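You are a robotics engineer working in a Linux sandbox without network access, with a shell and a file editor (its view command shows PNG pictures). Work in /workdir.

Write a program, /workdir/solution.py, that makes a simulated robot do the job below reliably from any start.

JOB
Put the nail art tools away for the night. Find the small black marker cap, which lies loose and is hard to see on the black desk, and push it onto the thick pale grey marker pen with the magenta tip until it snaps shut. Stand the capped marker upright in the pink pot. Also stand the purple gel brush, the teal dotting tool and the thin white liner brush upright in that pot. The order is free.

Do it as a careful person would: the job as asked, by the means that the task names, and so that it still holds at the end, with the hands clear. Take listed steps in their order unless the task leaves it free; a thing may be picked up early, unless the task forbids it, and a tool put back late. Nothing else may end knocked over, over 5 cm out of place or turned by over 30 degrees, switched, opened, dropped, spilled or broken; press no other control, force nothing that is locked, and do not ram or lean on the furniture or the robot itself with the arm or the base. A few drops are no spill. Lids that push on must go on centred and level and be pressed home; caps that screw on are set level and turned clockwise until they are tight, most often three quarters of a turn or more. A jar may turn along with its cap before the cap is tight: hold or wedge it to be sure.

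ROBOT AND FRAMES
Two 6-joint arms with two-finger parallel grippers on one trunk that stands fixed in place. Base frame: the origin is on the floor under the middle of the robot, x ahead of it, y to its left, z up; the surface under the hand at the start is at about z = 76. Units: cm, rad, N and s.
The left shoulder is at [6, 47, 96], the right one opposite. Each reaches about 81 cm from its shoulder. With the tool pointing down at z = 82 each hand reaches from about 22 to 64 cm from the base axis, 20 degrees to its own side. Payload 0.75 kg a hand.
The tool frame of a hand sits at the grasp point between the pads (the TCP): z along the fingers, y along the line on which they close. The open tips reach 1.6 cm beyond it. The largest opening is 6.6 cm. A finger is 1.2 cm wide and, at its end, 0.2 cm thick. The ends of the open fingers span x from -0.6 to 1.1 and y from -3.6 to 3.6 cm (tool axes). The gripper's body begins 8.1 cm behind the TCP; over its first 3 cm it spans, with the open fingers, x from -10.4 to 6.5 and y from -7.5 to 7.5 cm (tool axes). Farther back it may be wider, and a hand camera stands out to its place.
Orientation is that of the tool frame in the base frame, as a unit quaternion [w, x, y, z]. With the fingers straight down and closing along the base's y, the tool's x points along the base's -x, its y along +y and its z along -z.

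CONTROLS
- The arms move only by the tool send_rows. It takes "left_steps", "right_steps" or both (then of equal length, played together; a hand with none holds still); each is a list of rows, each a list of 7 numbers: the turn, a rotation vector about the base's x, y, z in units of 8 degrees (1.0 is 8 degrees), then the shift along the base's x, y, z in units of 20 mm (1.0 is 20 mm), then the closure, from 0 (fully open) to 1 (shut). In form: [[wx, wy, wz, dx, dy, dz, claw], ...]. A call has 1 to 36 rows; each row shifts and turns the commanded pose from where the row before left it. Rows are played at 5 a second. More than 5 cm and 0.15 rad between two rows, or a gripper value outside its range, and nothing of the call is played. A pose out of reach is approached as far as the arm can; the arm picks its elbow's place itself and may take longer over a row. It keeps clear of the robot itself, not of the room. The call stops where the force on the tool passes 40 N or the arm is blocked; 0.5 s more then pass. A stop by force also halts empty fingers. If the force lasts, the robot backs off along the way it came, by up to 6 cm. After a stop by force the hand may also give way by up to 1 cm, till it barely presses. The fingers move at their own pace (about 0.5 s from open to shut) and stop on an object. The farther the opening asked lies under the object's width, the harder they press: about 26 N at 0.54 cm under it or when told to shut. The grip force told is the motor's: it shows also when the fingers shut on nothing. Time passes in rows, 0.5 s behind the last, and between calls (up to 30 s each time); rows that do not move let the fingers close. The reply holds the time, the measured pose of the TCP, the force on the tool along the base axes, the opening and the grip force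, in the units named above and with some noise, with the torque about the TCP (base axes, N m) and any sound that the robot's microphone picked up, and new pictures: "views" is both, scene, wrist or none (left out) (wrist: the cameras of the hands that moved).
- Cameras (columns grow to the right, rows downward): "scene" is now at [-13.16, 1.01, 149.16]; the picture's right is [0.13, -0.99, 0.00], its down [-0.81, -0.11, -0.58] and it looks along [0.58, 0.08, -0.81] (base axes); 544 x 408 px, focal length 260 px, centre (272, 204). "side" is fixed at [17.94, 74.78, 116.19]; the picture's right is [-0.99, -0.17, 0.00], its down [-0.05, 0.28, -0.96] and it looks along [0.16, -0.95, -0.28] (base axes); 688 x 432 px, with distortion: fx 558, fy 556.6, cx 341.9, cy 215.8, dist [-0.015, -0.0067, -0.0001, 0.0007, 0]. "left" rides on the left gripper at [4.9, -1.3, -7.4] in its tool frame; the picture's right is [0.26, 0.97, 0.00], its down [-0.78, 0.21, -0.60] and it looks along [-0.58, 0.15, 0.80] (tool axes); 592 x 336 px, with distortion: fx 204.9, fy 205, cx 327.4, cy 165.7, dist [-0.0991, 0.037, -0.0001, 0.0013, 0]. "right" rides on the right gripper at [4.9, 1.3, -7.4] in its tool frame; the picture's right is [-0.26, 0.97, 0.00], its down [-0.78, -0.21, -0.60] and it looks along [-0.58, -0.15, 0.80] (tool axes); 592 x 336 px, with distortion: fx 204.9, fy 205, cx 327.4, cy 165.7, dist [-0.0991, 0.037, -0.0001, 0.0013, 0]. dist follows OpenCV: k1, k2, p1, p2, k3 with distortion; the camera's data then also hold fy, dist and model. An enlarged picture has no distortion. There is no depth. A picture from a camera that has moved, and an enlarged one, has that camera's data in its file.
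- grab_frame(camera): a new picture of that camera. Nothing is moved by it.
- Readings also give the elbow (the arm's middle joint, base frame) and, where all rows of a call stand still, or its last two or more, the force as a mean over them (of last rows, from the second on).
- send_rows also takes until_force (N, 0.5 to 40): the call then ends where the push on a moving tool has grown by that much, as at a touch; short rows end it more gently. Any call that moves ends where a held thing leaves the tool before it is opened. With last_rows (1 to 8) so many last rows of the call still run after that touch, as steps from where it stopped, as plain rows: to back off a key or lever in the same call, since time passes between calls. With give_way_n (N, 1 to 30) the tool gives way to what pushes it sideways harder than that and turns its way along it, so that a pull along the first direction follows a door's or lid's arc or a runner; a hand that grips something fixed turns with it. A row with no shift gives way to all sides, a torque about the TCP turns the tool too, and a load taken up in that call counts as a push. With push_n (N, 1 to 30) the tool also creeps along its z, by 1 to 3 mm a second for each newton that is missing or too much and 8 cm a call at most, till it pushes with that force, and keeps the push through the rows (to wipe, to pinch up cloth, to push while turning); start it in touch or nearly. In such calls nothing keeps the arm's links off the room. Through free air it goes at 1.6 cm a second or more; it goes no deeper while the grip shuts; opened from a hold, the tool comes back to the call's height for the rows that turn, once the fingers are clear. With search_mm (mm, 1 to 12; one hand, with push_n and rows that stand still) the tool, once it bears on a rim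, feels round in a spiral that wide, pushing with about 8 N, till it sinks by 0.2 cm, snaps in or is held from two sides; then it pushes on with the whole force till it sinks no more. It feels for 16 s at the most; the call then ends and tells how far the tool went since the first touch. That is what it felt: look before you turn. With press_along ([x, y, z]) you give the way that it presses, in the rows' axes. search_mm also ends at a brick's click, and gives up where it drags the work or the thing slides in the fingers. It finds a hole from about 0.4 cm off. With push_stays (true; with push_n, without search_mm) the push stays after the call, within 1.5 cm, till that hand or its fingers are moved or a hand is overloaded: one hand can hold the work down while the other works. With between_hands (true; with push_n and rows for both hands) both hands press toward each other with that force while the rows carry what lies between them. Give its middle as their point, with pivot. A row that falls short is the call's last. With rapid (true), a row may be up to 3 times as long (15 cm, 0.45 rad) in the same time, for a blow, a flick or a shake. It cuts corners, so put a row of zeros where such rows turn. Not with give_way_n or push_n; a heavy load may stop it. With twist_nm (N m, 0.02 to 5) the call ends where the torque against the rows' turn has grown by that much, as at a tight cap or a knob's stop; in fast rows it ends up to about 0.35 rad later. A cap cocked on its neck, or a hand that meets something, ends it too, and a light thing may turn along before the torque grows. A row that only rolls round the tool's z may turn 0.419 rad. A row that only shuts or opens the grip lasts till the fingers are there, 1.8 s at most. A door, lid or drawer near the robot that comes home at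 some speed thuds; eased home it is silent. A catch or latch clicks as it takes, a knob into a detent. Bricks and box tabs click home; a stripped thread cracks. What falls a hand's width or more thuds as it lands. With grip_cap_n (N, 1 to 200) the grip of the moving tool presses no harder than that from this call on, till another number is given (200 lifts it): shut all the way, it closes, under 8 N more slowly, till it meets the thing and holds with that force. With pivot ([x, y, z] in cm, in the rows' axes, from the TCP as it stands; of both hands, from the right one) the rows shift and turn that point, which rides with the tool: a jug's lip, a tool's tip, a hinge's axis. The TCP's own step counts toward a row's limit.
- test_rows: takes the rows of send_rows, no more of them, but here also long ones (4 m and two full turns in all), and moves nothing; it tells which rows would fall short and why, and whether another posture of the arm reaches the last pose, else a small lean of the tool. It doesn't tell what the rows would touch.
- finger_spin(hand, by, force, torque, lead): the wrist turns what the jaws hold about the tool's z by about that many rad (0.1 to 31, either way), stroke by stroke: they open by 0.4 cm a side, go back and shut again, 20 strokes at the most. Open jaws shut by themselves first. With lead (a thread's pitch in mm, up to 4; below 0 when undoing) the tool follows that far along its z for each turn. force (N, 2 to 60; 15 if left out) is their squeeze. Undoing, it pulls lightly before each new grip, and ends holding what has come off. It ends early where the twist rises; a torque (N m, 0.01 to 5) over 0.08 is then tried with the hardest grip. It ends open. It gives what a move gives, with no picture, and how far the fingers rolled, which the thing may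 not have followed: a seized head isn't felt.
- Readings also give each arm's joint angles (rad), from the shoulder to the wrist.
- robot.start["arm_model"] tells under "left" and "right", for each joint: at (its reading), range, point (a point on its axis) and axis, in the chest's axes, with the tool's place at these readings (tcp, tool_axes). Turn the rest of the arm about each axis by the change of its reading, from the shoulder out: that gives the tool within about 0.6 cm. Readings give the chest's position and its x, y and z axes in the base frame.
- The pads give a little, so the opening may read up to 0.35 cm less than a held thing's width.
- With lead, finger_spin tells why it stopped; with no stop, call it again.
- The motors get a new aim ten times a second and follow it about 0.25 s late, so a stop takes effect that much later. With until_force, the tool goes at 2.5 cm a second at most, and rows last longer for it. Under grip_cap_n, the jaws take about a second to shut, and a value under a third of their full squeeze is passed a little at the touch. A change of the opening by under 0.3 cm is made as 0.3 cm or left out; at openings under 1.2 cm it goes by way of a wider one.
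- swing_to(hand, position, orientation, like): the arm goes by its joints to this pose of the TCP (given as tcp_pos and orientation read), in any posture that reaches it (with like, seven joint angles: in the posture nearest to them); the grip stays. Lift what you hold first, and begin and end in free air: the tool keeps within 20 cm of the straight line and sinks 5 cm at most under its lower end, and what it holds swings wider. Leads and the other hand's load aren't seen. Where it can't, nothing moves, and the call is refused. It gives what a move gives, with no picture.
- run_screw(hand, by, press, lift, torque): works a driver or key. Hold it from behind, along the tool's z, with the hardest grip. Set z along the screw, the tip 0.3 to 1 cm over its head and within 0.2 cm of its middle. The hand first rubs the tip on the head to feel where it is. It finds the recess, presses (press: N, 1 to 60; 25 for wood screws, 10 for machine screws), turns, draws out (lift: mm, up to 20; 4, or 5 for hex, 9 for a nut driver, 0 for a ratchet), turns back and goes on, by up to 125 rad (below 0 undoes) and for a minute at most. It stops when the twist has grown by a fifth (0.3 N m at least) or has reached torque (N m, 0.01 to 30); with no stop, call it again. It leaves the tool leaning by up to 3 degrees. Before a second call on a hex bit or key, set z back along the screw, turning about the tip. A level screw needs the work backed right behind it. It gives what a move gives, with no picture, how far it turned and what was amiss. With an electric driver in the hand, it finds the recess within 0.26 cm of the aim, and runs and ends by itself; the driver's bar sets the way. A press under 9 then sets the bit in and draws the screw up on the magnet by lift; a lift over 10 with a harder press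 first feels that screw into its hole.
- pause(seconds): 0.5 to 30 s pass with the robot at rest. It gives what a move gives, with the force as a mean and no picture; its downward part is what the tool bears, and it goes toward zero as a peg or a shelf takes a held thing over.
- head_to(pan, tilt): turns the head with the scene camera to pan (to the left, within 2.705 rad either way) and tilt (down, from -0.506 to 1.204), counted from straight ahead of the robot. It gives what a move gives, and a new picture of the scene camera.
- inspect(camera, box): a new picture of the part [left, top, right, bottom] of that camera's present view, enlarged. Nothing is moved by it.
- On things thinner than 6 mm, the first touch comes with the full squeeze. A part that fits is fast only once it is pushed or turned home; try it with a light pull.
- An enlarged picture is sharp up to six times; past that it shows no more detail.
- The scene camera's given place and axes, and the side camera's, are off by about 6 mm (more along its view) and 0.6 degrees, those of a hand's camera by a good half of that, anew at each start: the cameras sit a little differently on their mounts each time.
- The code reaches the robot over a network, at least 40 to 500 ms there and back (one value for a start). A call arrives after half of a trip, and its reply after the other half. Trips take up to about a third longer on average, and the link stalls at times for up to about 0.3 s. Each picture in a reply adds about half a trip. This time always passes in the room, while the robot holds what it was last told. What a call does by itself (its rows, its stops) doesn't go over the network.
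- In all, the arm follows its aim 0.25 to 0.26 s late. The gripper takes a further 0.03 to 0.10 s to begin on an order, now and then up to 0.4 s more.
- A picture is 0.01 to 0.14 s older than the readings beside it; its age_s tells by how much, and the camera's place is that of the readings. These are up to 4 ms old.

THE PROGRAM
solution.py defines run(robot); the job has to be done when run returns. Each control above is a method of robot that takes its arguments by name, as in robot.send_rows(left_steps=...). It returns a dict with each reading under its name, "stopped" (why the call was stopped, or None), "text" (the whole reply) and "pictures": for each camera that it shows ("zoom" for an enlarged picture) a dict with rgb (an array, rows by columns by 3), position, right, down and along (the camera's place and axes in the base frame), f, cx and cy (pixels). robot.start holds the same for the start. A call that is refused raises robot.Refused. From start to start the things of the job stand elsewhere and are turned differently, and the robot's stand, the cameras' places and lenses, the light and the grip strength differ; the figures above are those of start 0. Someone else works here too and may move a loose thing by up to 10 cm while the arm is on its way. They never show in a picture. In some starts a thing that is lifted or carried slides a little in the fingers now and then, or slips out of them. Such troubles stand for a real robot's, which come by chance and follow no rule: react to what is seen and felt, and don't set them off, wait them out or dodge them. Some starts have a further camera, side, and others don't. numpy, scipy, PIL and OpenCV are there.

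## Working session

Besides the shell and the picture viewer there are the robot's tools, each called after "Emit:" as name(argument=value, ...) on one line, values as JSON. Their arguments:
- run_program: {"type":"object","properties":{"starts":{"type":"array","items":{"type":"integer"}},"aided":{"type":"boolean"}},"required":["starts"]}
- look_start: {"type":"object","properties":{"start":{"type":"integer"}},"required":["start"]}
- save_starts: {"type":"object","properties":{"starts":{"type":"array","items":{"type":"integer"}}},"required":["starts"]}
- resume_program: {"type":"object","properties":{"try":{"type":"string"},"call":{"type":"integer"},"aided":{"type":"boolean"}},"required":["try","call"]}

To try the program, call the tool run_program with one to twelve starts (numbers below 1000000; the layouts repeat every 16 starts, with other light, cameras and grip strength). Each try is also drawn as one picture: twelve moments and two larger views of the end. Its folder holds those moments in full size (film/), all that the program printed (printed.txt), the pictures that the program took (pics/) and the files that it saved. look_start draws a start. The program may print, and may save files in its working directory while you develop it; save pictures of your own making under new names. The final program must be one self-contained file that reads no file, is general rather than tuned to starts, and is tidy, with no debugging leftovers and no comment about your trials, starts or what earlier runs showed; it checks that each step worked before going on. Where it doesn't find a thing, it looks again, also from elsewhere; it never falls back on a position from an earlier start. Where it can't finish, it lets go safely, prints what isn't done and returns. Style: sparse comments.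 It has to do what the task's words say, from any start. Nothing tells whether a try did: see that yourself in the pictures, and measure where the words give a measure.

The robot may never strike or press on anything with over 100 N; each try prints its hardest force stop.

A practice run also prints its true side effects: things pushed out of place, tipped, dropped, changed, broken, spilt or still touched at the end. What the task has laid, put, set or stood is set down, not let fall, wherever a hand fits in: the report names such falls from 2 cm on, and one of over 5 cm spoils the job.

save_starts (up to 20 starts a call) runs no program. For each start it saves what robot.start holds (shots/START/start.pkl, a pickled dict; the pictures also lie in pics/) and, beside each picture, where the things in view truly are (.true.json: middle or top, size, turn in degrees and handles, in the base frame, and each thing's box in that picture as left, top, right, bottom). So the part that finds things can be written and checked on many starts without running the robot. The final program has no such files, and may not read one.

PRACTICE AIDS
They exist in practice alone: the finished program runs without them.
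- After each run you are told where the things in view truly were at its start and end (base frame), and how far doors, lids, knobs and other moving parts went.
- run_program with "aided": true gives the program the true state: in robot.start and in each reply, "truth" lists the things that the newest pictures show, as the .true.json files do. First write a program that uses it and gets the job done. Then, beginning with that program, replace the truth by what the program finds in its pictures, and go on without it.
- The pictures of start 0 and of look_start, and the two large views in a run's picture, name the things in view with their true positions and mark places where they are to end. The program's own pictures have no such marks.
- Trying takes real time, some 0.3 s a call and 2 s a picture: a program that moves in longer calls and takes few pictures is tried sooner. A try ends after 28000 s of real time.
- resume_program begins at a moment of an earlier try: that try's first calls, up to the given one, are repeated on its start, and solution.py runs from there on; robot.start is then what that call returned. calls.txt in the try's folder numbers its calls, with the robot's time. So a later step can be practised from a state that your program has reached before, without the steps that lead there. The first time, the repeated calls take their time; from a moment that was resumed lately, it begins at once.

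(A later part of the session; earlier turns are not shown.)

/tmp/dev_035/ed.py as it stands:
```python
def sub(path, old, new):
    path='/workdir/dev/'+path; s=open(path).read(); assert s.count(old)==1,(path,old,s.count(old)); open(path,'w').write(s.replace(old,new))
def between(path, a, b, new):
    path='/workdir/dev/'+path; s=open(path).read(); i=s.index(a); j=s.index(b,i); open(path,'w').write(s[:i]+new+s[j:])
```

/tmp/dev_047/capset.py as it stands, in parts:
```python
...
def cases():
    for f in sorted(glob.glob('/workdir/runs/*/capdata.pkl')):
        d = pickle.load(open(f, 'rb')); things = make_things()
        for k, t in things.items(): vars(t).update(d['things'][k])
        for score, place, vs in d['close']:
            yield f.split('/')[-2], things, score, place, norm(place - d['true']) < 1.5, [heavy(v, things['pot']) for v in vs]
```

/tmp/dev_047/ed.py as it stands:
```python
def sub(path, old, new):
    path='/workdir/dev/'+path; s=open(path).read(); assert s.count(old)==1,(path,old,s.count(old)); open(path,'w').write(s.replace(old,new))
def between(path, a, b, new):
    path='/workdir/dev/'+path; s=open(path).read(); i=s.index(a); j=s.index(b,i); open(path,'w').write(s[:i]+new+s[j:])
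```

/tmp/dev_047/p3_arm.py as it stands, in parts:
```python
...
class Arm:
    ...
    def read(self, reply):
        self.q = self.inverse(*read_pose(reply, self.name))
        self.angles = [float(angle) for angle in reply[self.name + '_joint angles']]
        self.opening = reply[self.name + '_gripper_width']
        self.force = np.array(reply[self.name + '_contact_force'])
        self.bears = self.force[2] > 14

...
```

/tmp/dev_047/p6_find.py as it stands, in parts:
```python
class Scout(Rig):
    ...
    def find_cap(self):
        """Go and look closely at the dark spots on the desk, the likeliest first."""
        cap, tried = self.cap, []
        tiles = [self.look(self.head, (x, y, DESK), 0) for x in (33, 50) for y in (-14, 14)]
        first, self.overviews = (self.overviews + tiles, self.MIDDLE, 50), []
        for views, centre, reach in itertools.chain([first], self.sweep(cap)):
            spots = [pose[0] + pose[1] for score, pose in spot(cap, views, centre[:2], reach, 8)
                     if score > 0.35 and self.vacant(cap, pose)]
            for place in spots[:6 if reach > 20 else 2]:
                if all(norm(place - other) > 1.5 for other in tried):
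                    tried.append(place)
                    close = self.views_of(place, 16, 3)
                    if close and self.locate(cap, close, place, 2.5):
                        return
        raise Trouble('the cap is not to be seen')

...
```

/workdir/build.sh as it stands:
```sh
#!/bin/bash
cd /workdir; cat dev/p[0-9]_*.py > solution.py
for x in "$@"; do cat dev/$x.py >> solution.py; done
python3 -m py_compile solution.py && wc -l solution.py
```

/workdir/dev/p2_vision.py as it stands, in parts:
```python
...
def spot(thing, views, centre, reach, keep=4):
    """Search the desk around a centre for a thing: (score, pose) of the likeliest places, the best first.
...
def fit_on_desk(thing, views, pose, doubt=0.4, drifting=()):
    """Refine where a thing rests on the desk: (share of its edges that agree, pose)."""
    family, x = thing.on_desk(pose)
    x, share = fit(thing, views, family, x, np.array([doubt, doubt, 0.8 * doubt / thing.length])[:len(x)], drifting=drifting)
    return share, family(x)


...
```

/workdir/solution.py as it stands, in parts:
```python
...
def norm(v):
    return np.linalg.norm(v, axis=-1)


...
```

View /workdir/v/m.png

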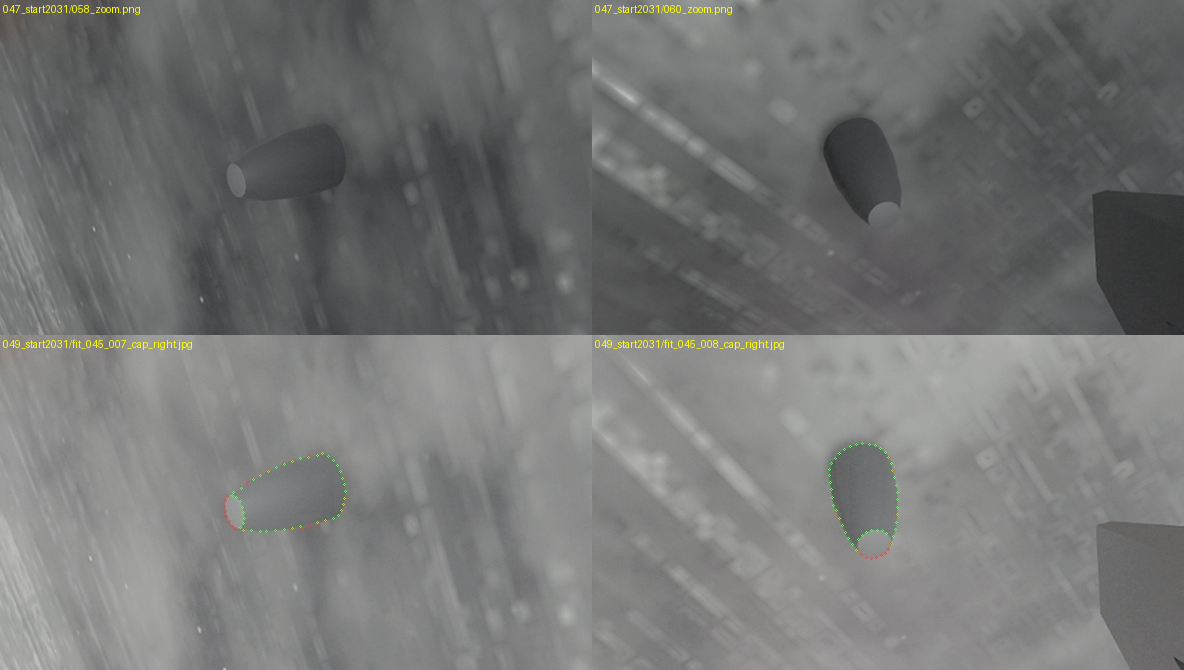

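```bash
cd /workdir && cat dev/replay.py; cat dev/capset.py | head -40; cat dev/t_cap.py | head -40; sed -n '/^def fit_on_desk/,/^def spot_in_pot/p' solution.py; ls runs/*/states.pkl | wc -l
```

```text
"""Replay a recorded run offline with its own program and save the job's state before each call."""
import sys, os, pickle, cv2, gc
sys.path.insert(0, '/workdir/dev'); from calls import load
d, last = os.path.abspath(sys.argv[1]), int(sys.argv[2]); calls = load(d + '/calls.pkl')
def fat(r): return dict(r, pictures={k: dict(p, rgb=cv2.imdecode(p['rgb'], 1)) for k, p in r.get('pictures', {}).items()})
os.makedirs('/tmp/replay', exist_ok=True); os.chdir('/tmp/replay')
G = {}; exec(open(d + '/solution.py').read() + open('/workdir/dev/state.py').read(), G)
states, JOB = {}, []
init = G['Scout'].__init__
def keep(s, r): init(s, r); JOB.append(s)
G['Scout'].__init__ = keep
class Replay:
    class Refused(Exception): pass
    start, n = fat(calls[0][2]), 0
    def __getattr__(s, name):
        def f(**k):
            states[s.n] = G['job_state'](JOB[0]); s.n += 1
            if s.n > last: pickle.dump(states, open(d + '/states.pkl', 'wb')); print('saved', len(states)); os._exit(0)
            assert calls[s.n][0] == name, (s.n, name, calls[s.n][0])
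            return fat(calls[s.n][2])
        return f
G['run'](Replay())
exec(open('/workdir/dev/g.py').read())
import glob
class Cam: pass
def heavy(d, pot):
    v = View.__new__(View); v.rgb = cv2.imdecode(d['rgb'], 1).astype(np.float32) * d['balance']
    v.f, v.centre, v.eye, v.axes, v.drift, v.maps, v.pot = d['f'], d['centre'], d['eye'], d['axes'], np.zeros(2), {}, pot
    v.depth = cv2.imdecode(d['depth'], -1).astype(np.float32) / 50; v.camera = Cam(); v.camera.name = d['name']
    return v
def cases():
    for f in sorted(glob.glob('/workdir/runs/*/capdata.pkl')):
        d = pickle.load(open(f, 'rb')); things = make_things()
        for k, t in things.items(): vars(t).update(d['things'][k])
        for score, place, vs in d['close']:
            yield f.split('/')[-2], things, score, place, norm(place - d['true']) < 1.5, [heavy(v, things['pot']) for v in vs]
import pickle,glob,sys,time
exec(open('/workdir/dev/p1_core.py').read()+open('/workdir/dev/p2_vision.py').read())
np.set_printoptions(precision=2,suppress=True,linewidth=200)
class Cam:
    doubt=.4
    def reading(s,p): return p['position'],np.stack([p['right'],p['down'],p['along']],1)
    def placed(s,r,e=None): return r
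rows=[]
for d in sorted(glob.glob('/workdir/runs/00[56]_start*/log.pkl')):
    try: L=pickle.load(open(d,'rb'))
    except Exception: continue
    g=lambda t:[e['r']['pictures']['zoom'] for e in L if e['tag']==t]
    if not g('survey:scene'): continue
    T={t['name']:t for t in L[0]['r']['truth']};c=Cam();c.balance=white_balance([e for e in L if e['tag']=='head'][0]['r']['pictures']['scene']['rgb'])
    th=make_things()['cap'];pts=grid(span(21,66,.15),span(-42,42,.15));F=[]
    for w in [View(p,c) for p in g('tile:scene')]:
        F+=[(s,x,w) for s,x in search(th,[w],th.standing,desk_trials(th,w,pts,False),np.array([.2,.2]))]
    F.sort(key=lambda f:-f[0]);col=[]
    for s,x,w in F[:4]:
        u,v=w.project(np.r_[x,77]);im=cv2.getRectSubPix(w.rgb,(90,90),(float(u),float(v)));im=(255*(np.clip(im,0,255)/255)**.6).astype(np.uint8).copy()
        e=norm(x-T['marker cap']['centre'][:2])
        cv2.putText(im,f'{s:.2f}',(0,10),0,.4,(0,255,0) if e<2 else (255,0,0));col.append(im)
    rows.append(np.vstack(col))
cv2.imwrite('/workdir/v/caps.png',np.hstack(rows)[...,::-1])
def fit_on_desk(thing, views, pose, doubt=0.4, drifting=()):
    """Refine where a thing rests on the desk: (share of its edges that agree, pose)."""
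    family, x = thing.on_desk(pose)
    x, share = fit(thing, views, family, x, np.array([doubt, doubt, 0.8 * doubt / thing.length])[:len(x)], drifting=drifting)
    return share, family(x)


def measure(thing, views, doubt=0.4):
    """Correct a thing's place from the views; tell whether they bear it out."""
    share, pose = fit_on_desk(thing, views, thing.pose, doubt)
    if share > 0.45:
        thing.pose = pose
    return share > 0.45


# ---------------------------------------------------------------- the robot's geometry and its errors

def camera_pose(picture):
    axes = np.stack([picture['right'], picture['down'], picture['along']], 1)
    return np.array(picture['position'], float), Rotation.from_matrix(axes).as_matrix()


def read_pose(reply, side):
    w, x, y, z = reply[side + '_orientation']
    return np.array(reply[side + '_tcp_pos'], float), Rotation.from_quat([x, y, z, w]).as_matrix()


class Head:
    """The scene camera, kept still. Its error is a shift and a turn in its own axes."""

    name, SPREAD = 'scene', np.array([0.5, 0.5, 0.8, 0.01, 0.01, 0.01])

    def __init__(self, picture):
        self.lens, self.balance = picture, white_balance(picture['rgb'])
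        self.error, self.doubt = np.zeros(len(self.SPREAD)), 0.3
        self.q = camera_pose(picture)

    def reading(self, picture):
        return camera_pose(picture)

    def placed(self, reading):
        position, axes = reading
        return position + axes @ self.error[:3], axes @ turn(self.error[3:])


class Lag:
    """How far each joint's command has to lead it: by a sag, and by a dead band along its way."""

    BAND = np.array([3.5, 18, 5.5, 1, 3, 2.5]) * 1e-3
    NOISE = np.array([2, 2.5, 3.5, 5, 5, 5]) * 1e-3

    def __init__(self):
        self.mean = np.c_[np.zeros(6), self.BAND]
        self.cov = np.array([np.diag([0.02, 0.2 * band]) ** 2 for band in self.BAND])

    def lead(self, way):
        return self.mean[:, 0] + way * self.mean[:, 1]

    def learn(self, lead, moved, way):
        """A Kalman filter step for the joints that stand at an edge of their band."""
        self.cov[:, 0, 0] += (0.0015 + 0.04 * norm(moved)) ** 2
        edge = np.where(way, way, np.sign(moved) * (abs(moved) > 0.002))
        for k in np.flatnonzero(edge):
            row = np.array([1, edge[k]])
            gain = self.cov[k] @ row / (row @ self.cov[k] @ row + self.NOISE[k] ** 2)
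            self.mean[k] += gain * (lead[k] - row @ self.mean[k])
            self.cov[k] -= np.outer(gain, row @ self.cov[k])
        self.mean[:, 1] = np.clip(self.mean[:, 1], 0.4 * self.BAND, 1.8 * self.BAND)


class Arm:
    """An arm with its gripper and camera. Its error holds the joints' offsets, a shift and a lean of the
    shoulder, and a shift and a turn of the camera's mount."""

    UPPER, FORE, HAND, BEND = 30.585, 30.0, 19.97, 0.19595
    SPREAD = np.array([0.04] * 6 + [0.6] * 3 + [0.006] * 2 + [0.3] * 3 + [0.006] * 3)
    GIVE = np.array([3.2, 4.2, 2.2, 1, 1, 1]) * 1e-3
    LOW = np.array([-0.8, -1.5, 0.8, -2.7, 0.33, -2.93])
    HIGH = np.array([2.2, 1.12, 2.8, 2.7, 2.1, 2.93])

    def __init__(self, name, start):
        self.name, self.mirror = name, -1 if name == 'left' else 1
        self.shoulder = np.array([6.0, -47.0 * self.mirror, 96.0])
        self.error, self.doubt = np.zeros(len(self.SPREAD)), 0.6
        self.lens = start['pictures'][name]
        self.balance = white_balance(self.lens['rgb'])
        (position, rotation), (eye, axes) = read_pose(start, name), camera_pose(self.lens)
        self.mount = rotation.T @ (eye - position), rotation.T @ axes
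        self.read(start)
        self.aim, self.lag, self.aim_known, self.claw = self.q, Lag(), True, 0.0
        self.load = self.hold = None
        inward = heading(1.15 * self.mirror)
        self.home = self.inverse(np.array([31, -33 * self.mirror, 101]), frame(0.25 * inward - Z, -inward))

    def read(self, reply):
        self.q = self.inverse(*read_pose(reply, self.name))
        self.angles = [float(angle) for angle in reply[self.name + '_joint angles']]
        self.opening = reply[self.name + '_gripper_width']
        self.force = np.array(reply[self.name + '_contact_force'])
        self.bears = self.force[2] > 14

    def chain(self, q):
        """Elbow, wrist and tool rotation for joint angles."""
        waist = about_z(self.mirror * q[0])
        elbow = self.shoulder + waist @ about_y(q[1] + self.BEND)[:, 2] * self.UPPER
        forearm = waist @ about_y(q[1] + q[2])
        rotation = forearm @ about_z(self.mirror * q[3]) @ about_y(q[4]) @ about_z(self.mirror * q[5])
        return elbow, elbow + forearm[:, 2] * self.FORE, rotation

    def forward(self, q):
        _, wrist, rotation = self.chain(q)
        return wrist + rotation[:, 2] * self.HAND, rotation

    def inverse(self, position, rotation):
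        wrist = position - rotation[:, 2] * self.HAND - self.shoulder
        cosine = (wrist @ wrist - self.UPPER ** 2 - self.FORE ** 2) / (2 * self.UPPER * self.FORE)
        bend = np.arccos(np.clip(cosine, -1, 1))
        lift = np.arctan2(norm(wrist[:2]), wrist[2]) - np.arctan2(self.FORE * np.sin(bend), self.UPPER + self.FORE * cosine)
        m = (about_z(bearing(wrist)) @ about_y(lift + bend)).T @ rotation
        return np.array([self.mirror * bearing(wrist), lift - self.BEND, bend + self.BEND, self.mirror * bearing(m[:, 2]),
                         np.arccos(np.clip(m[2, 2], -1, 1)), self.mirror * np.arctan2(m[2, 1], -m[2, 0])])

    def push(self, force):
        """The lead that the joints' commands need for the tool to push with a force."""
        moves = np.array([self.forward(self.q + step)[0] for step in np.eye(6) * 0.01]) - self.forward(self.q)[0]
        return self.GIVE * (moves @ force)

    def lean(self):
        x, y = self.error[9:11]
        return about_y(y) @ np.roll(about_y(x), -1, (0, 1))

    def pose(self, q=None):
        """Where the tool truly is at these joint readings, or now."""
        position, rotation = self.forward((self.q if q is None else q) + self.error[:6])
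        lean = self.lean()
        return self.shoulder + self.error[6:9] + lean @ (position - self.shoulder), lean @ rotation

    def joints(self, pose):
        """The joint readings at which the tool truly is at this pose."""
        back = self.lean().T
        return self.inverse(self.shoulder + back @ (pose[0] - self.shoulder - self.error[6:9]), back @ pose[1]) - self.error[:6]

    def strain(self, q):
        """A cost that grows towards the ends of the joints' useful ranges and is infinite beyond them."""
        slack = np.minimum(q - self.LOW, self.HIGH - q)
        return np.exp(-slack / [0.15, 0.15, 0.25, 0.15, 0.15, 0.15]).sum() if slack.min() > 0 else np.inf

    def reading(self, picture):
        eye, axes = camera_pose(picture)
        rotation = axes @ self.mount[1].T
        return self.inverse(eye - rotation @ self.mount[0], rotation)

    def placed(self, q):
        position, rotation = self.pose(q)
        return position + rotation @ (self.mount[0] + self.error[11:14]), rotation @ turn(self.error[14:17]) @ self.mount[1]

    def parts(self, pose=None, opening=None):
        position, rotation = pose or self.pose()
        return position + hand_shape(round(self.opening if opening is None else opening, 1)) @ rotation.T

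    def forearm(self):
        """The corners of a box around the forearm."""
        elbow, wrist, _ = self.chain(self.q + self.error[:6])
        return elbow + grid((-3.5, 3.5), (-3.5, 3.5), (-3, self.FORE + 3)) @ frame(wrist - elbow, Z).T

    def beads(self, pose=None, opening=None):
        """Spheres over the hand and along the forearm."""
        pose = pose or self.pose()
        parts = self.parts(pose, opening)
        shares = grid(*[span(0, 1, 0.25)] * 3)[:, None]
        weights = np.prod(np.where(grid([0, 1], [0, 1], [0, 1]), shares, 1 - shares), 2)
        points = np.concatenate([parts[:10].reshape(-1, 3), (weights @ parts[10:]).reshape(-1, 3)])
        forearm = np.linspace(*self.chain(self.joints(pose))[:2], 12)
        return np.r_[np.c_[points, np.full(len(points), 0.2)], np.c_[forearm, np.full(12, 4.5)]]

    def carried(self, pose=None):
        """The pose of the load for a pose of the tool."""
        position, rotation = pose or self.pose()
        return position + rotation @ self.hold[0], rotation @ self.hold[1]

    def note_hold(self):
        self.hold = hold_of(self.pose(), self.load.pose)


def hold_of(tool, thing):
    """A thing's pose in the tool frame."""
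    return (thing[0] - tool[0]) @ tool[1], thing[1] @ tool[1]


def tool_pose(hold, thing, pointing):
    """The tool's pose that puts a held thing at a pose, turned about its axis so that the fingers point some way."""
    across = Z if abs(hold[1][2]) < 0.85 else -X
    rotation = frame(thing[1], pointing) @ frame(hold[1], across).T
    return thing[0] - rotation @ hold[0], rotation


def shifted(pose, shift):
    return pose[0] + shift, pose[1]


def raised(pose, height):
    return shifted(pose, Z * height)


def backed(pose, distance):
    return shifted(pose, -distance * pose[1][:, 2])


def stand_gap(points):
    return np.maximum(points[..., 0] - STAND_EDGE, points[..., 2] - STAND_TOP).min()


def headroom(points):
    """Least distance from the desk, the things along its back and sides, and the robot's stand."""
    x, y, z = points.reshape(-1, 3).T
    floor = DESK + np.clip((x - 53) * 0.5, 0, 2) + np.clip((x - 65) * 4, 0, 30) + np.clip((abs(y) - 38) * 1.5, 0, 13)
    return min((z - floor).min(), stand_gap(points))


def bead_gap(a, b):
    return (norm(a[:, None, :3] - b[:, :3]) - a[:, 3:] - b[:, 3]).min()


def hand_gap(pose, opening, beads):
    """Least distance from a hand to the spheres, or of its body to the room."""
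    shape = hand_shape(round(opening, 1))
    local = (beads[:, :3] - pose[0]) @ pose[1]
    near = norm(local + 8 * Z) < 20
    outside = np.maximum(np.maximum(shape.min(1) - local[near, None], local[near, None] - shape.max(1)), 0)
    parts = pose[0] + shape @ pose[1].T
    return min((norm(outside) - beads[near, 3:]).min(initial=6), headroom(parts[10:]), stand_gap(parts[:10]))


def crowding(gap, least=0.25):
    return 3 * np.exp(-gap / 0.7) if gap > least else np.inf


# ---------------------------------------------------------------- calibration

def floating(thing):
    """Poses near those on the desk, with a free height and pitch besides."""
    def family(x):
        base, axis = thing.lying(x[..., :3])
        return base + Z * (x[..., 3:4] - x[..., 4:5] * thing.body / 2), unit(axis + Z * x[..., 4:5])
    return family


def sight_rod(view, rod, doubt):
    """Edges of a lying rod in a view whose camera may be off by some centimetres, or None."""
    _, x = rod.on_desk()
    family = floating(rod)
    steps = span(-doubt, doubt, 0.3)
    trials = grid(span(-doubt, doubt, 0.6), steps, span(-0.06, 0.06, 0.2 / doubt) * doubt, [0], [0])
    trials[:, :2] = trials[:, :2] @ about_z(x[2])[:2, :2].T
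    spread = np.array([0.4, 0.4, 0.04, 0.4 * doubt, 0.02 * doubt])
    score, x = search(rod, [view], family, trials + np.r_[x, 0, 0], spread, keep=2)[0]
    if score < 0.35:
        return None
    x, share = fit(rod, [view], family, x, spread)
    return Edges(view, rod, family(x), 0.08) if share > 0.4 else None


def adjust(sightings, blur=1.0):
    """Fit the errors of the cameras and the places of the things on the desk to all sightings together."""
    cameras = list({e.view.camera: None for e in sightings})
< truncated lines 326-1151 >
...rker.axis
        presses = self.presses(presser, presser.hold, seat, self.obstacles(presser, [marker]))
        pointing, = best(presses, 'the cap cannot be brought to the marker')
        self.approach(presser, tool_pose(presser.hold, seat, pointing), marker.axis * 5)
        self.heard = ''
        home = tool_pose(presser.hold, (self.start_cap(presser, pointing), marker.axis), pointing)
        snapped = self.press(presser, home)
        if not snapped:
            self.grip(presser, 2.4)
            self.slide(presser, shifted(home, marker.axis * 1.3), 0.15)
            self.grip(presser, 0)
            snapped = self.press(presser, shifted(home, marker.axis * 0.5))
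        if not snapped and self.neck_shows():
            raise Trouble('the cap did not snap on')
        bare = marker.tip, marker.length
        marker.tip, marker.length = 'black', marker.body + cap.length
        self.let_go(presser, 'on')
        if self.neck_shows():
            cap.state, (marker.tip, marker.length) = 'lost', bare
            raise Trouble('the cap is not on the marker')
        self.park(presser)
        return holder

    def slots(self, arm, rod, hold):
        """Ways for a hand to stand a rod in the pot, leaning towards the rim, as (cost, pose), the best first.

        The far side is filled first, so that the hand need not come down among the tips of the others.
        """
        pot, options, opening = self.pot, [], 2 * rod.radius + 1.0
        potted = [other for other in self.rods if other.state == 'potted']
        beads = self.obstacles(skip=[rod, self.cap] + potted)
        company = np.concatenate([other.beads() for other in potted] + [[[0, 0, 0, 1.0]]])
        passed = np.concatenate([company - [0, 0, height, 0] for height in range(7)])
        passed = passed[passed[:, 2] > DESK + pot.length - 2]
        for outward in heading(AZIMUTHS[::2]):
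            butt = pot.at(POT_FLOOR) + outward * 0.75
            axis = unit(pot.at(pot.length) + outward * (POT_MOUTH - rod.radius - 0.3) - butt)
            own = rod.beads((butt, axis))
            cost = 3.5 * (len(potted) < 3) * (1 - outward[0]) + min(2 * np.exp(-bead_gap(own[:8], company) / 0.4), 2.5)
            cost += 3 * np.exp(-bead_gap(own[10:], company))
            for pointing in heading(AZIMUTHS):
                for rise in (0.2, 0.8, 1.4):
                    pose = tool_pose(hold, (butt + Z * rise, axis), pointing)
                    effort = pose_cost(arm, [pose, raised(pose, 4), raised(pose, HOVER), backed(pose, 6)], opening, beads, 0.55)
                    if np.isfinite(effort):
                        gap = hand_gap(pose, opening, passed)
                        options.append((cost + effort + 3 * rise + 4 * np.exp(-gap / 0.6) + 30 * max(0.4 - gap, 0), pose))
                    if np.isfinite(effort) or not np.isfinite(arm.strain(arm.joints(pose))):
                        break
        return ranked(options)

    def fetch(self, rod):
        """Take a rod with the hand that can best stand it in the pot."""
        options = []
        for arm in self.arms:
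            for cost, grasp in self.grasps(arm, rod)[:1]:
                options += [(cost + slot[0], arm, grasp) for slot in self.slots(arm, rod, hold_of(grasp(), rod.pose))[:1]]
        if not options:
            self.bring_nearer(rod)
        arm, grasp = best(options, f'the {rod.name} cannot be reached')
        self.park(self.other(arm))
        self.take(arm, rod, grasp)
        return arm

    def lower_into_pot(self, arm):
        """Bring a rod over the pot and down into it; tell whether both were where they should be."""
        pot, rod = self.pot, arm.load
        pose, = best(self.slots(arm, rod, arm.hold), f'the {arm.name} hand cannot bring the {rod.name} to the pot')
        (butt, axis), pointing, before = arm.carried(pose), pose[1][:, 2], pot.base
        self.park(self.other(arm))
        self.travel(arm, raised(pose, HOVER))
        self.watch_pot(self.other(arm))
        views = self.onlookers(arm, [pot.base, rod.at(rod.length)])
        if max(self.check_hold(arm, views), self.track_pot(views)) > 0.9:
            return False
        pose = tool_pose(arm.hold, (butt + pot.base - before, axis), pointing)
        self.slide(arm, raised(pose, HOVER), 0.25)
        self.slide(arm, raised(pose, 1.0), 0.25)
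        self.slide(arm, pose, 0.25, pace=0.5)
        return self.track_pot([self.view_of_pot(camera) for camera in (self.other(arm), self.head)]) < 1.5

    def stand_in_pot(self, arm):
        rod = arm.load
        for _ in range(5):
            self.withdraw(arm)
            self.mind_pot()
            if self.lower_into_pot(arm):
                break
        else:
            raise Trouble(f'the {rod.name} could not be lined up with the pot')
        self.let_go(arm, 'potted')
        self.park(arm)
        self.grip(arm, FULL_OPENING)
        if rod not in self.review_pot() and not self.look_in_pot(rod):
            if self.locate(rod, [self.survey()]):
                raise Trouble(f'the {rod.name} did not stay in the pot')
            print(f'The {rod.name} was let go inside the pot, but is hidden there.')

    def put_away(self, rod):
        bare = rod.tip == 'magenta'
        for thing in [self.cap] * bare + [rod]:
            self.clear_hands()
            self.take_stock()
            self.find(thing)
        if rod.state != 'potted':
            self.stand_in_pot(self.cap_marker() if bare else self.fetch(rod))

    def work(self):
        tries = dict.fromkeys(self.rods, 0)
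        for _ in range(self.TRIES * len(self.rods)):
            waiting = [rod for rod in self.rods if rod.state != 'potted' and tries[rod] < self.TRIES]
            if not waiting:
                break
            rod = min(waiting, key=lambda rod: tries[rod] // 3)
            tries[rod] += 1
            try:
                if not self.calibrated:
                    self.calibrate()
                self.put_away(rod)
            except (Trouble, self.robot.Refused) as trouble:
                print(f'Setback: {trouble}.')

    def finish(self):
        """Let go of everything, move the hands clear and say what is left to do."""
        for _ in range(3):
            with contextlib.suppress(Trouble, self.robot.Refused):
                self.clear_hands()
        left = ['cap the marker'] * (self.cap.state != 'on')
        left += [f'stand the {rod.name} in the pot' for rod in self.rods if rod.state != 'potted']
        print('Not done: ' + ', '.join(left) + '.' if left else 'The marker is capped and all four tools stand in the pot.')


def run(robot):
    job = Job(robot)
    try:
        job.work()
    finally:
        job.finish()


# ================= development only: state of the job between calls
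import copy
def job_state(job):
    def plain(o, skip=()): return {k: copy.deepcopy(v) for k, v in vars(o).items() if k not in skip}
    return dict(arms=[dict(plain(a, ('lens', 'lag', 'load')), lag=plain(a.lag), load=a.load and a.load.name) for a in job.arms],
                head=job.head and dict(plain(job.head, ('lens',)), lens={k: v for k, v in job.head.lens.items() if k != 'rgb'}, shape=job.head.lens['rgb'].shape),
                things={k: plain(t) for k, t in job.things.items()}, calibrated=job.calibrated)
def restore(job, state):
    for k, t in job.things.items(): vars(t).update(state['things'][k])
    for a, s in zip(job.arms, state['arms']):
        s = dict(s); vars(a.lag).update(s.pop('lag')); load = s.pop('load'); vars(a).update(s); a.load = load and job.things[load]
    h = dict(state['head']); h['lens'] = dict(h['lens'], rgb=np.zeros(h.pop('shape'), np.uint8))
    job.head = Head.__new__(Head); vars(job.head).update(h); job.calibrated = state['calibrated']


# ================= development only
import pickle, time, traceback, os
np.set_printoptions(precision=2, suppress=True, linewidth=200)
NAMES = {'marker': 'marker pen', 'cap': 'marker cap', 'pot': 'brush pot'}
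LOG, TRUTH, OUT, REC = [], {}, open('dev.txt', 'w'), open('calls.pkl', 'wb')
JOB, STATES, _init = [], {}, Scout.__init__
def keep_job(s, r): _init(s, r); JOB.append(s)
Scout.__init__ = keep_job
def say(*a):
    print(*a, file=OUT, flush=True)
def slim(r):
    r = dict(r)
    r['pictures'] = {k: dict(p, rgb=cv2.imencode('.png', p['rgb'])[1]) for k, p in r.get('pictures', {}).items()}
    return r
class Spy:
    def __init__(s, robot):
        s.r, s.start, s.n, s.t, s.Refused = robot, robot.start, 0, 0, robot.Refused
        for t in robot.start.get('truth', []): TRUTH[t['name']] = t
        pickle.dump(('start', {}, slim(robot.start)), REC)
    def __getattr__(s, name):
        def f(**k):
            if JOB and JOB[0].head: STATES[s.n] = job_state(JOB[0])
            r = getattr(s.r, name)(**k); s.n += 1; s.t = r.get('time', s.t)
            pickle.dump((name, k, slim(r)), REC); REC.flush()
            for t in r.get('truth', []): TRUTH[t['name']] = t
            if r.get('stopped'): say('  STOP', s.n, r['stopped'])
            if 'out of reach' in r.get('text', ''): say('  STOP', s.n, [l for l in r['text'].split('\n') if 'out of reach' in l])
            for l in r.get('text', '').split('\n'):
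                if 'sound' in l.lower() or 'hear' in l.lower(): say('  SOUND', s.n, l)
            if s.n > 1500: raise SystemExit('too many calls')
            return r
        return f
def wrap(cls, name, after):
    f = getattr(cls, name)
    def g(self, *a, **k):
        n0 = self.robot.n; t0 = time.process_time()
        try: r = f(self, *a, **k)
        except Trouble as e:
            say(f'[{n0}-{self.robot.n}] {name} TROUBLE {e}'); raise
        text = after(self, r, *a, **k)
        if text is not None: say(f'[{n0}-{self.robot.n}] t{self.robot.t:.0f} c{time.process_time() - t0:.0f} {name}', text)
        return r
    setattr(cls, name, g)
def off(th):
    t = TRUTH.get(NAMES.get(th.name, th.name))
    return f"{th.name} {th.at(th.length / 2)} ax {th.axis}" + (f" d {th.at(th.length / 2) - t['centre']} tilt {t.get('tilt')}" if t else '')
def miss(arm, pose):
    p, R = arm.pose(); return f'{arm.name[0]} dp {p - pose[0]} dr {norm(turn_between(R, pose[1])):.3f} F {arm.force.round().astype(int)}'
wrap(Rig, 'settle', lambda s, r, arm, pose, tol, **k: f'tol {tol} ' + miss(arm, pose))
wrap(Rig, 'grip', lambda s, r, arm, o: f'{arm.name} {o} -> {arm.opening}' if o == 0 else None)
wrap(Scout, 'locate', lambda s, r, th, *a, **k: f'{r} {SCORE[0]} ' + (off(th) if r else th.name))
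wrap(Scout, 'locate_in_pot', lambda s, r, th, views: [[draw(v, th, th.pose) for v in views if r], f'{r} {SCORE[0]} ' + (off(th) + f' butt {(th.base - s.pot.base)[:2]} lean {np.degrees(np.arccos(th.axis[2])):.0f}' if r else th.name)][1])
wrap(Scout, 'calibrate', lambda s, r: '\n'.join([''] + [f'{a.name} {np.degrees(a.error[:6])} {a.error[6:9]} {a.error[11:14]}' for a in s.arms] + [off(t) for t in s.rods if t.base is not None]))
wrap(Scout, 'find_cap', lambda s, r: off(s.cap))
wrap(Job, 'take', lambda s, r, arm, th, g: f'{arm.name} {off(th)} grasp {np.array(g.args[1:])} hold {arm.hold[0]} {arm.hold[1]}')
wrap(Job, 'check_hold', lambda s, r, arm, *a: f'{r:.2f} {off(arm.load)} hold {arm.hold[0]} {arm.hold[1]}')
wrap(Job, 'plan_capping', lambda s, r: f'{len(r)} ' + (f'cost {r[0][0]:.1f} {r[0][1].name} foot {r[0][3]} point {r[0][4]} pick {np.array(r[0][5].args[1:])}' if r else ''))
wrap(Job, 'sight_seat', lambda s, r, arm: f'{r - s.marker.at(s.marker.body)} {off(s.cap)}')
def true_gap():
    c, m = TRUTH.get('marker cap'), TRUTH.get('marker pen')
    return f"true {np.array(c['centre']) - m['centre'] - [0, 0, 5.3]} tilt {c['tilt']} {m['tilt']}" if c and m else ''
wrap(Job, 'sight_mouth', lambda s, r, arm, seat: f'{r is not seat} {s.cap.base - r} F {arm.force.round()} w {arm.opening} {true_gap()}')
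wrap(Job, 'start_cap', lambda s, r, arm, p: '')
wrap(Job, 'press', lambda s, r, arm, home: f'{r} {miss(arm, home)} w {arm.opening}')
wrap(Job, 'neck_shows', lambda s, r: f'{r}')
wrap(Job, 'put_down', lambda s, r, arm: arm.name)
wrap(Job, 'let_go', lambda s, r, arm, st: f'{arm.name} {st}')
wrap(Job, 'slots', lambda s, r, arm, rod, hold: f'{arm.name} {len(r)} ' + (f'cost {r[0][0]:.1f} point {r[0][1][1][:, 2]} axis {r[0][1][1] @ hold[1]}' if r else ''))
_command = Rig.command
def command(s, arm, aims, pace=3.0, rest=1):
    try: return _command(s, arm, aims, pace, rest)
    finally:
        if pace == .3 and rest == 2: say('   push', s.robot.n, arm.pose()[0], arm.force, arm.opening, true_gap())
Rig.command = command
SCORE = [None]
def scored(f):
    def g(thing, *a, **k):
        r = f(thing, *a, **k); SCORE[0] = np.array([x[0] for x in r[:2]])
        if thing.name == 'cap' and len(a) > 3: say('   cap spots', *[f'{x[0]:.2f}@{x[1][0][:2].round(1)}{"L" * int(x[1][1][2] < .7)}' for x in r[:8]])
        return r
    return g
spot, spot_in_pot = scored(spot), scored(spot_in_pot)
_fit = fit
def fit(thing, views, family, start, spread, *a, **k):
    x, share = _fit(thing, views, family, start, spread, *a, **k)
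    if len(x) != 5 or len(views) > 1:
        if share < .6 or len(x) == 5: say(f'    fit {thing.name} share {share:.2f} x {x if len(x) == 5 else x - start}', *[(v.drift * 1e3).round() for v in k.get('drifting', ())])
        if len(x) != 5 or not np.any(start):
            for v in views[:3]: draw(v, thing, family(x))
    return x, share
def draw(v, thing, pose):
    im = (255 * (np.clip(v.rgb, 0, 255) / 255) ** .6).astype(np.uint8)[..., ::-1].copy(); e = Edges(v, thing, pose, .1)
    s, o, _ = outline(v, thing, pose)
    for p in v.project(pose[0] + np.outer(s, pose[1]) + o): cv2.circle(im, tuple(np.clip(p, -9, 999).astype(int).tolist()), 1, (0, 0, 255))
    for p, m in zip(e.pixels, e.misfit(pose)): cv2.circle(im, tuple(p.astype(int).tolist()), 1, (0, 255, 0) if abs(m) < 2.5 else (255, 128, 0))
    LOG.append(0); cv2.imwrite(f'fit_{SPY.n:03d}_{len(LOG):03d}_{thing.name[:3]}_{v.camera.name}.jpg', im)
_run = run
def run(robot):
    global SPY
    SPY = Spy(robot)
    try: _run(SPY)
    except Exception: say(traceback.format_exc()); print('EXCEPTION')
    pickle.dump(STATES, open('states.pkl', 'wb'))
    say('calls', SPY.n, 'time', SPY.t, 'cpu', time.process_time())
_route = Rig.route
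def route(s, arm, target):
    try: return _route(s, arm, target)
    except Trouble:
        beads = s.obstacles(arm)
        say('   no route', s.robot.n, [f.name for f in traceback.extract_stack()[-4:-1]], arm.name, arm.pose()[0], arm.pose()[1][:, 2], arm.pose(target)[0], arm.pose(target)[1][:, 2], 'room', round(s.room(arm, arm.q, beads), 1), round(s.room(arm, target, beads), 1), 'other', s.other(arm).pose()[0]); raise
Rig.route = route
wrap(Scout, 'watch_pot', lambda s, r, arm: f'{arm.name} tcp {arm.pose()[0]} eye {arm.placed(arm.q)[0]} room {s.room(arm, arm.q, s.obstacles(arm)):.1f}')

wrap(Job, 'track_pot', lambda s, r, views: f'{r:.2f}' if r > 0.6 else None)
wrap(Job, 'mind_pot', lambda s, r: f'{r:.2f}' if r else None)
109
```

```bash
cd /workdir && cat > /tmp/t5.py <<'E'
exec(open('/workdir/dev/capset.py').read())
T,F=[],[]
for run,things,score,place,true,views in cases():
    cap=things['cap'];fits=[0]
    for s,pose in spot(cap,views,place[:2],2.5,2):
        if s>.35: fits.append(fit_on_desk(cap,views,pose,drifting=views if len(views)>1 else ())[0]+.3*s)
    (T if true else F).append(round(float(max(fits)),2))
print('true',sorted(T));print('false',sorted(F))
E
timeout 500 python /tmp/t5.py 2>&1 | tail -3 | cut -c1-900
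```

```text
  File "<string>", line 597, in spot
  File "<string>", line 398, in desk_trials
TypeError: 'float' object is not subscriptable
```

```bash
cd /workdir && sed -i "s/^    cap=things\['cap'\];fits=\[0\]/    if not views: continue\n    cap=things['cap'];fits=[0]/" /tmp/t5.py && timeout 500 python /tmp/t5.py 2>&1 | tail -3 | cut -c1-900
```

```text
true [1.11, 1.11, 1.14, 1.19, 1.2, 1.22, 1.22, 1.23, 1.23, 1.23, 1.23, 1.24]
false [0.0, 0.0, 0.0, 0.0, 0.0, 0.0, 0.0, 0.44, 0.5, 0.51, 0.52, 0.53, 0.54, 0.54, 0.55, 0.55, 0.57, 0.57, 0.59, 0.59, 0.59, 0.63, 0.64, 0.64, 0.65, 0.67, 0.67, 0.67, 0.68, 0.69, 0.7, 0.7, 0.7, 0.71, 0.71, 0.72, 0.72, 0.75, 0.75, 0.77, 0.8, 0.84]
```

```bash
cd /workdir && python - <<'E'
import sys;sys.path.insert(0,'dev')
from ed import *
sub('p6_find.py',"if all(norm(place - other) > 1.5 for other in tried):","if sum(norm(place - other) < 1.5 for other in tried) < 2:")
sub('p6_find.py','"""Go and look closely at the dark spots on the desk, the likeliest first."""','"""Go and look closely at the dark spots on the desk, the likeliest first and twice at most."""')
E
./build.sh && awk 'length>130' solution.py | wc -l; (timeout 570 python dev/mock.py 1 501 502 503 504 505 > /tmp/mock_a.txt 2>&1 & timeout 570 python dev/mock.py 1 506 507 508 509 510 > /tmp/mock_b.txt 2>&1; wait); cat /tmp/mock_a.txt /tmp/mock_b.txt | grep -v "^The " | cut -c1-220
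```

```text
1848 solution.py
0
Setback: the cap slipped out.
Setback: the cap has to be moved first.
Setback: the cap slipped out.
Setback: the gel brush has to be moved first.
Setback: the dotting tool has to be moved first.
Setback: the dotting tool slipped out.
Setback: the dotting tool is not where it was.
Setback: the liner brush is not where it was.
Setback: the marker has to be moved first.
Setback: the cap has to be moved first.
Setback: the cap is not where it was.
Setback: the dotting tool cannot be reached.
Setback: the dotting tool cannot be reached.
Setback: the dotting tool cannot be reached.
Setback: the cap is not where it was.
Setback: the marker slipped out.
Setback: the cap is not where it was.
Setback: the dotting tool cannot be reached.
Setback: the dotting tool cannot be reached.
Setback: the dotting tool cannot be reached.
Not done: cap the marker, stand the marker in the pot, stand the dotting tool in the pot.
506 FAIL 998 ['MOVED gel brush', 'marker hit cap', 'MOVED cap', 'MOVED dotting tool', 'MOVED marker', 'SLIP cap', 'MOVED pot', 'SLIP dotting tool', 'MOVED liner brush', 'hit liner brush potted load None t600', 'SLIP mark
Setback: the marker slipped out.
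Setback: the fingers missed the gel brush.
Setback: the liner brush is not under the hand.
Setback: the liner brush slipped out.
507 OK 466 ['MOVED gel brush', 'MOVED dotting tool', 'MOVED pot', 'SLIP marker', 'hit marker potted load None t222', 'hit gel brush loose load None t246', 'hit gel brush loose load None t249', 'MOVED liner brush', 'SLIP 
Setback: the cap is not where it was.
Setback: the gel brush has to be moved first.
Setback: the fingers missed the liner brush.
508 OK 471 ['MOVED gel brush', 'MOVED marker', 'MOVED cap', 'MOVED dotting tool', 'MOVED pot', 'MOVED liner brush', 'hit liner brush potted load None t456']
Setback: the marker is not where it was.
Setback: the marker slipped out.
Setback: the gel brush has to be moved first.
509 OK 460 ['MOVED gel brush', 'MOVED dotting tool', 'MOVED cap', 'MOVED pot', 'MOVED marker', 'MOVED liner brush', 'SLIP marker', 'hit gel brush potted load None t345', 'hit gel brush potted load None t348']
Setback: the gel brush has to be moved first.
Setback: the liner brush slipped out.
510 OK 390 ['MOVED gel brush', 'SLIP liner brush', 'fell in liner brush']
```

```bash
cd /workdir && wc /tmp/mock_a.txt; tail -5 /tmp/mock_a.txt | cut -c1-200; (timeout 400 python -u dev/mock.py 1 501 2>&1 | while read l; do echo "$(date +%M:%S) $l"; done > /tmp/mock_a.txt & timeout 400 python -u dev/mock.py 1 502 503 504 505 > /tmp/mock_b.txt 2>&1; wait); cat /tmp/mock_a.txt | cut -c1-200; grep -E "OK|FAIL|Error" /tmp/mock_b.txt | cut -c1-200
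```

```text
0 0 0 /tmp/mock_a.txt
54:23 Setback: the cap is not to be seen.
54:50 Setback: the cap is not to be seen.
55:17 Setback: the cap is not to be seen.
55:18 Setback: the gel brush has to be moved first.
55:38 Setback: the gel brush could not be lined up with the pot.
55:45 Setback: the gel brush slipped out.
56:01 Setback: the dotting tool could not be lined up with the pot.
56:22 Setback: the dotting tool could not be lined up with the pot.
56:42 Setback: the dotting tool could not be lined up with the pot.
57:02 Setback: the liner brush slipped out.
57:20 Setback: the liner brush could not be lined up with the pot.
57:42 Setback: the liner brush could not be lined up with the pot.
58:12 Setback: the cap is not to be seen.
58:36 Setback: the cap is not to be seen.
59:02 Setback: the cap is not to be seen.
59:04 Setback: the gel brush is not where it was.
59:05 Setback: the gel brush is not where it was.
59:06 Setback: the gel brush is not where it was.
59:08 Setback: the fingers missed the dotting tool.
59:23 Setback: the dotting tool could not be lined up with the pot.
59:30 Setback: the fingers missed the dotting tool.
59:47 Setback: the liner brush could not be lined up with the pot.
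502 OK 495 ['MOVED gel brush', 'MOVED cap', 'MOVED dotting tool', 'hit gel brush potted load None t336', 'MOVED liner brush']
503 OK 424 ['MOVED cap', 'MOVED gel brush', 'MOVED pot', 'MOVED liner brush']
504 OK 520 ['MOVED cap', 'MOVED dotting tool', 'MOVED marker', 'MOVED gel brush', 'MOVED liner brush', 'MOVED pot', 'hit gel brush loose load None t363', 'hit liner brush potted load None t504', 'hit 
```

```bash
cd /workdir && ./build.sh state debug && sed -i 's/s.moved.add(t.name);old=t.pose;s.notes.append(.MOVED .+t.name)/s.moved.add(t.name);old=t.pose;s.notes.append(f"MOVED {t.name} t{s.t:.0f}");print(s.notes[-1],flush=True)/' dev/mock.py && timeout 100 python -u dev/mock.py 1 501 2>&1 | head -8; grep -vE " settle |slots|  push" /tmp/mock501/dev.txt | head -24 | cut -c1-200
```

```text
1980 solution.py
MOVED gel brush t18
MOVED liner brush t27
MOVED cap t99
MOVED marker t100
MOVED dotting tool t105
Setback: the cap is not to be seen.
Setback: the cap is not to be seen.
MOVED pot t1172
[4-4] t5 c0 locate True [0.96 0.96] pot [50.97  2.68 79.75] ax [0. 0. 1.] d [-0.63 -0.32  0.  ] tilt 0
[4-4] t5 c0 locate True [0.58 0.54] marker [38.64  4.68 76.58] ax [-1. -0.  0.] d [-0.46 -0.32 -0.02] tilt 90
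[4-4] t5 c0 locate True [0.94 0.9 ] gel brush [30.41 12.66 76.4 ] ax [-1.  0.  0.] d [-0.49 -0.34  0.  ] tilt 90
[4-4] t5 c0 locate True [0.93 0.93] dotting tool [30.19 -9.29 76.4 ] ax [-1.   -0.01  0.  ] d [-0.51 -0.29  0.  ] tilt 90
[4-4] t5 c0 locate True [0.62 0.59] liner brush [45.12 16.64 76.4 ] ax [-1.  0.  0.] d [-0.58 -0.36  0.  ] tilt 90
[0-35] t87 c18 calibrate 
left [-1.51  0.66 -0.54 -0.34  0.99  0.87] [ 0.12 -0.49 -0.08] [-0.38 -0.13  0.17]
right [-0.88  8.62 -8.2  -0.28 -0.69 -1.15] [-0.72  0.6   4.96] [-0.68 -0.85  0.34]
marker [38.91  4.71 76.58] ax [-1. -0.  0.] d [-0.19 -0.29 -0.02] tilt 90
gel brush [30.78 12.63 76.4 ] ax [-1.  0.  0.] d [ 3.96 -8.95  0.  ] tilt 90
dotting tool [30.63 -8.93 76.4 ] ax [-1.    0.02  0.  ] d [-0.07  0.07  0.  ] tilt 90
liner brush [45.42 16.63 76.4 ] ax [-1.  0.  0.] d [ 2.53 -8.52  0.  ] tilt 90
[36-36] t87 c0 locate True [0.96 0.96] pot [51.15  2.81 79.75] ax [0. 0. 1.] d [-0.45 -0.19  0.  ] tilt 0
[36-36] t87 c0 locate True [0.94 0.94] gel brush [26.76 21.   76.4 ] ax [-1.   -0.01  0.  ] d [-0.06 -0.58  0.  ] tilt 90
[36-36] t87 c0 locate True [0.62 0.59] liner brush [42.62 24.59 76.4 ] ax [-1.   -0.01  0.  ] d [-0.26 -0.56  0.  ] tilt 90
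   cap spots 0.60@[44.8 -8. ] 0.44@[45.1 -8.8]L 0.40@[44.7 -7.1]L 0.33@[44.  -7.6]L 0.25@[ 25.2 -11.4]L 0.22@[43.  6.]L 0.22@[40.8  6.1]L 0.22@[ 34.2 -11.7]L
   cap spots 0.54@[ 44.5 -11.9]L 0.35@[ 45.1 -10.3] 0.19@[ 46.8 -10.9]L 0.15@[46.8 -5.8]
    fit cap share 0.56 x [-0.01 -0.01 -0.09] [-9. -4.] [8. 2.]
    fit cap share 0.18 x [ 0.06 -0.03] [-4. -4.] [3. 4.]
[44-44] t94 c0 locate False [0.54 0.35] cap
   cap spots 0.29@[ 44.6 -10.7] 0.20@[45.8 -9.8]L 0.15@[46.7 -6.3] 0.15@[47.  -6.4]L
[48-48] t101 c0 locate False [0.29 0.2 ] cap
   cap spots 0.40@[ 39.3 -15.8] 0.38@[ 38.6 -10. ] 0.38@[38.5 -9.3]L 0.37@[ 38.2 -16.6]L 0.37@[ 38.8 -10.8] 0.36@[33.3 -4.7]L 0.36@[ 38.8 -10.9]L 0.36@[ 39.9 -13. ]
   cap spots 0.40@[ 39.  -12.9] 0.40@[ 39.  -12.9] 0.11@[ 39.4 -12.5]L 0.07@[ 38.1 -13.7]L
```

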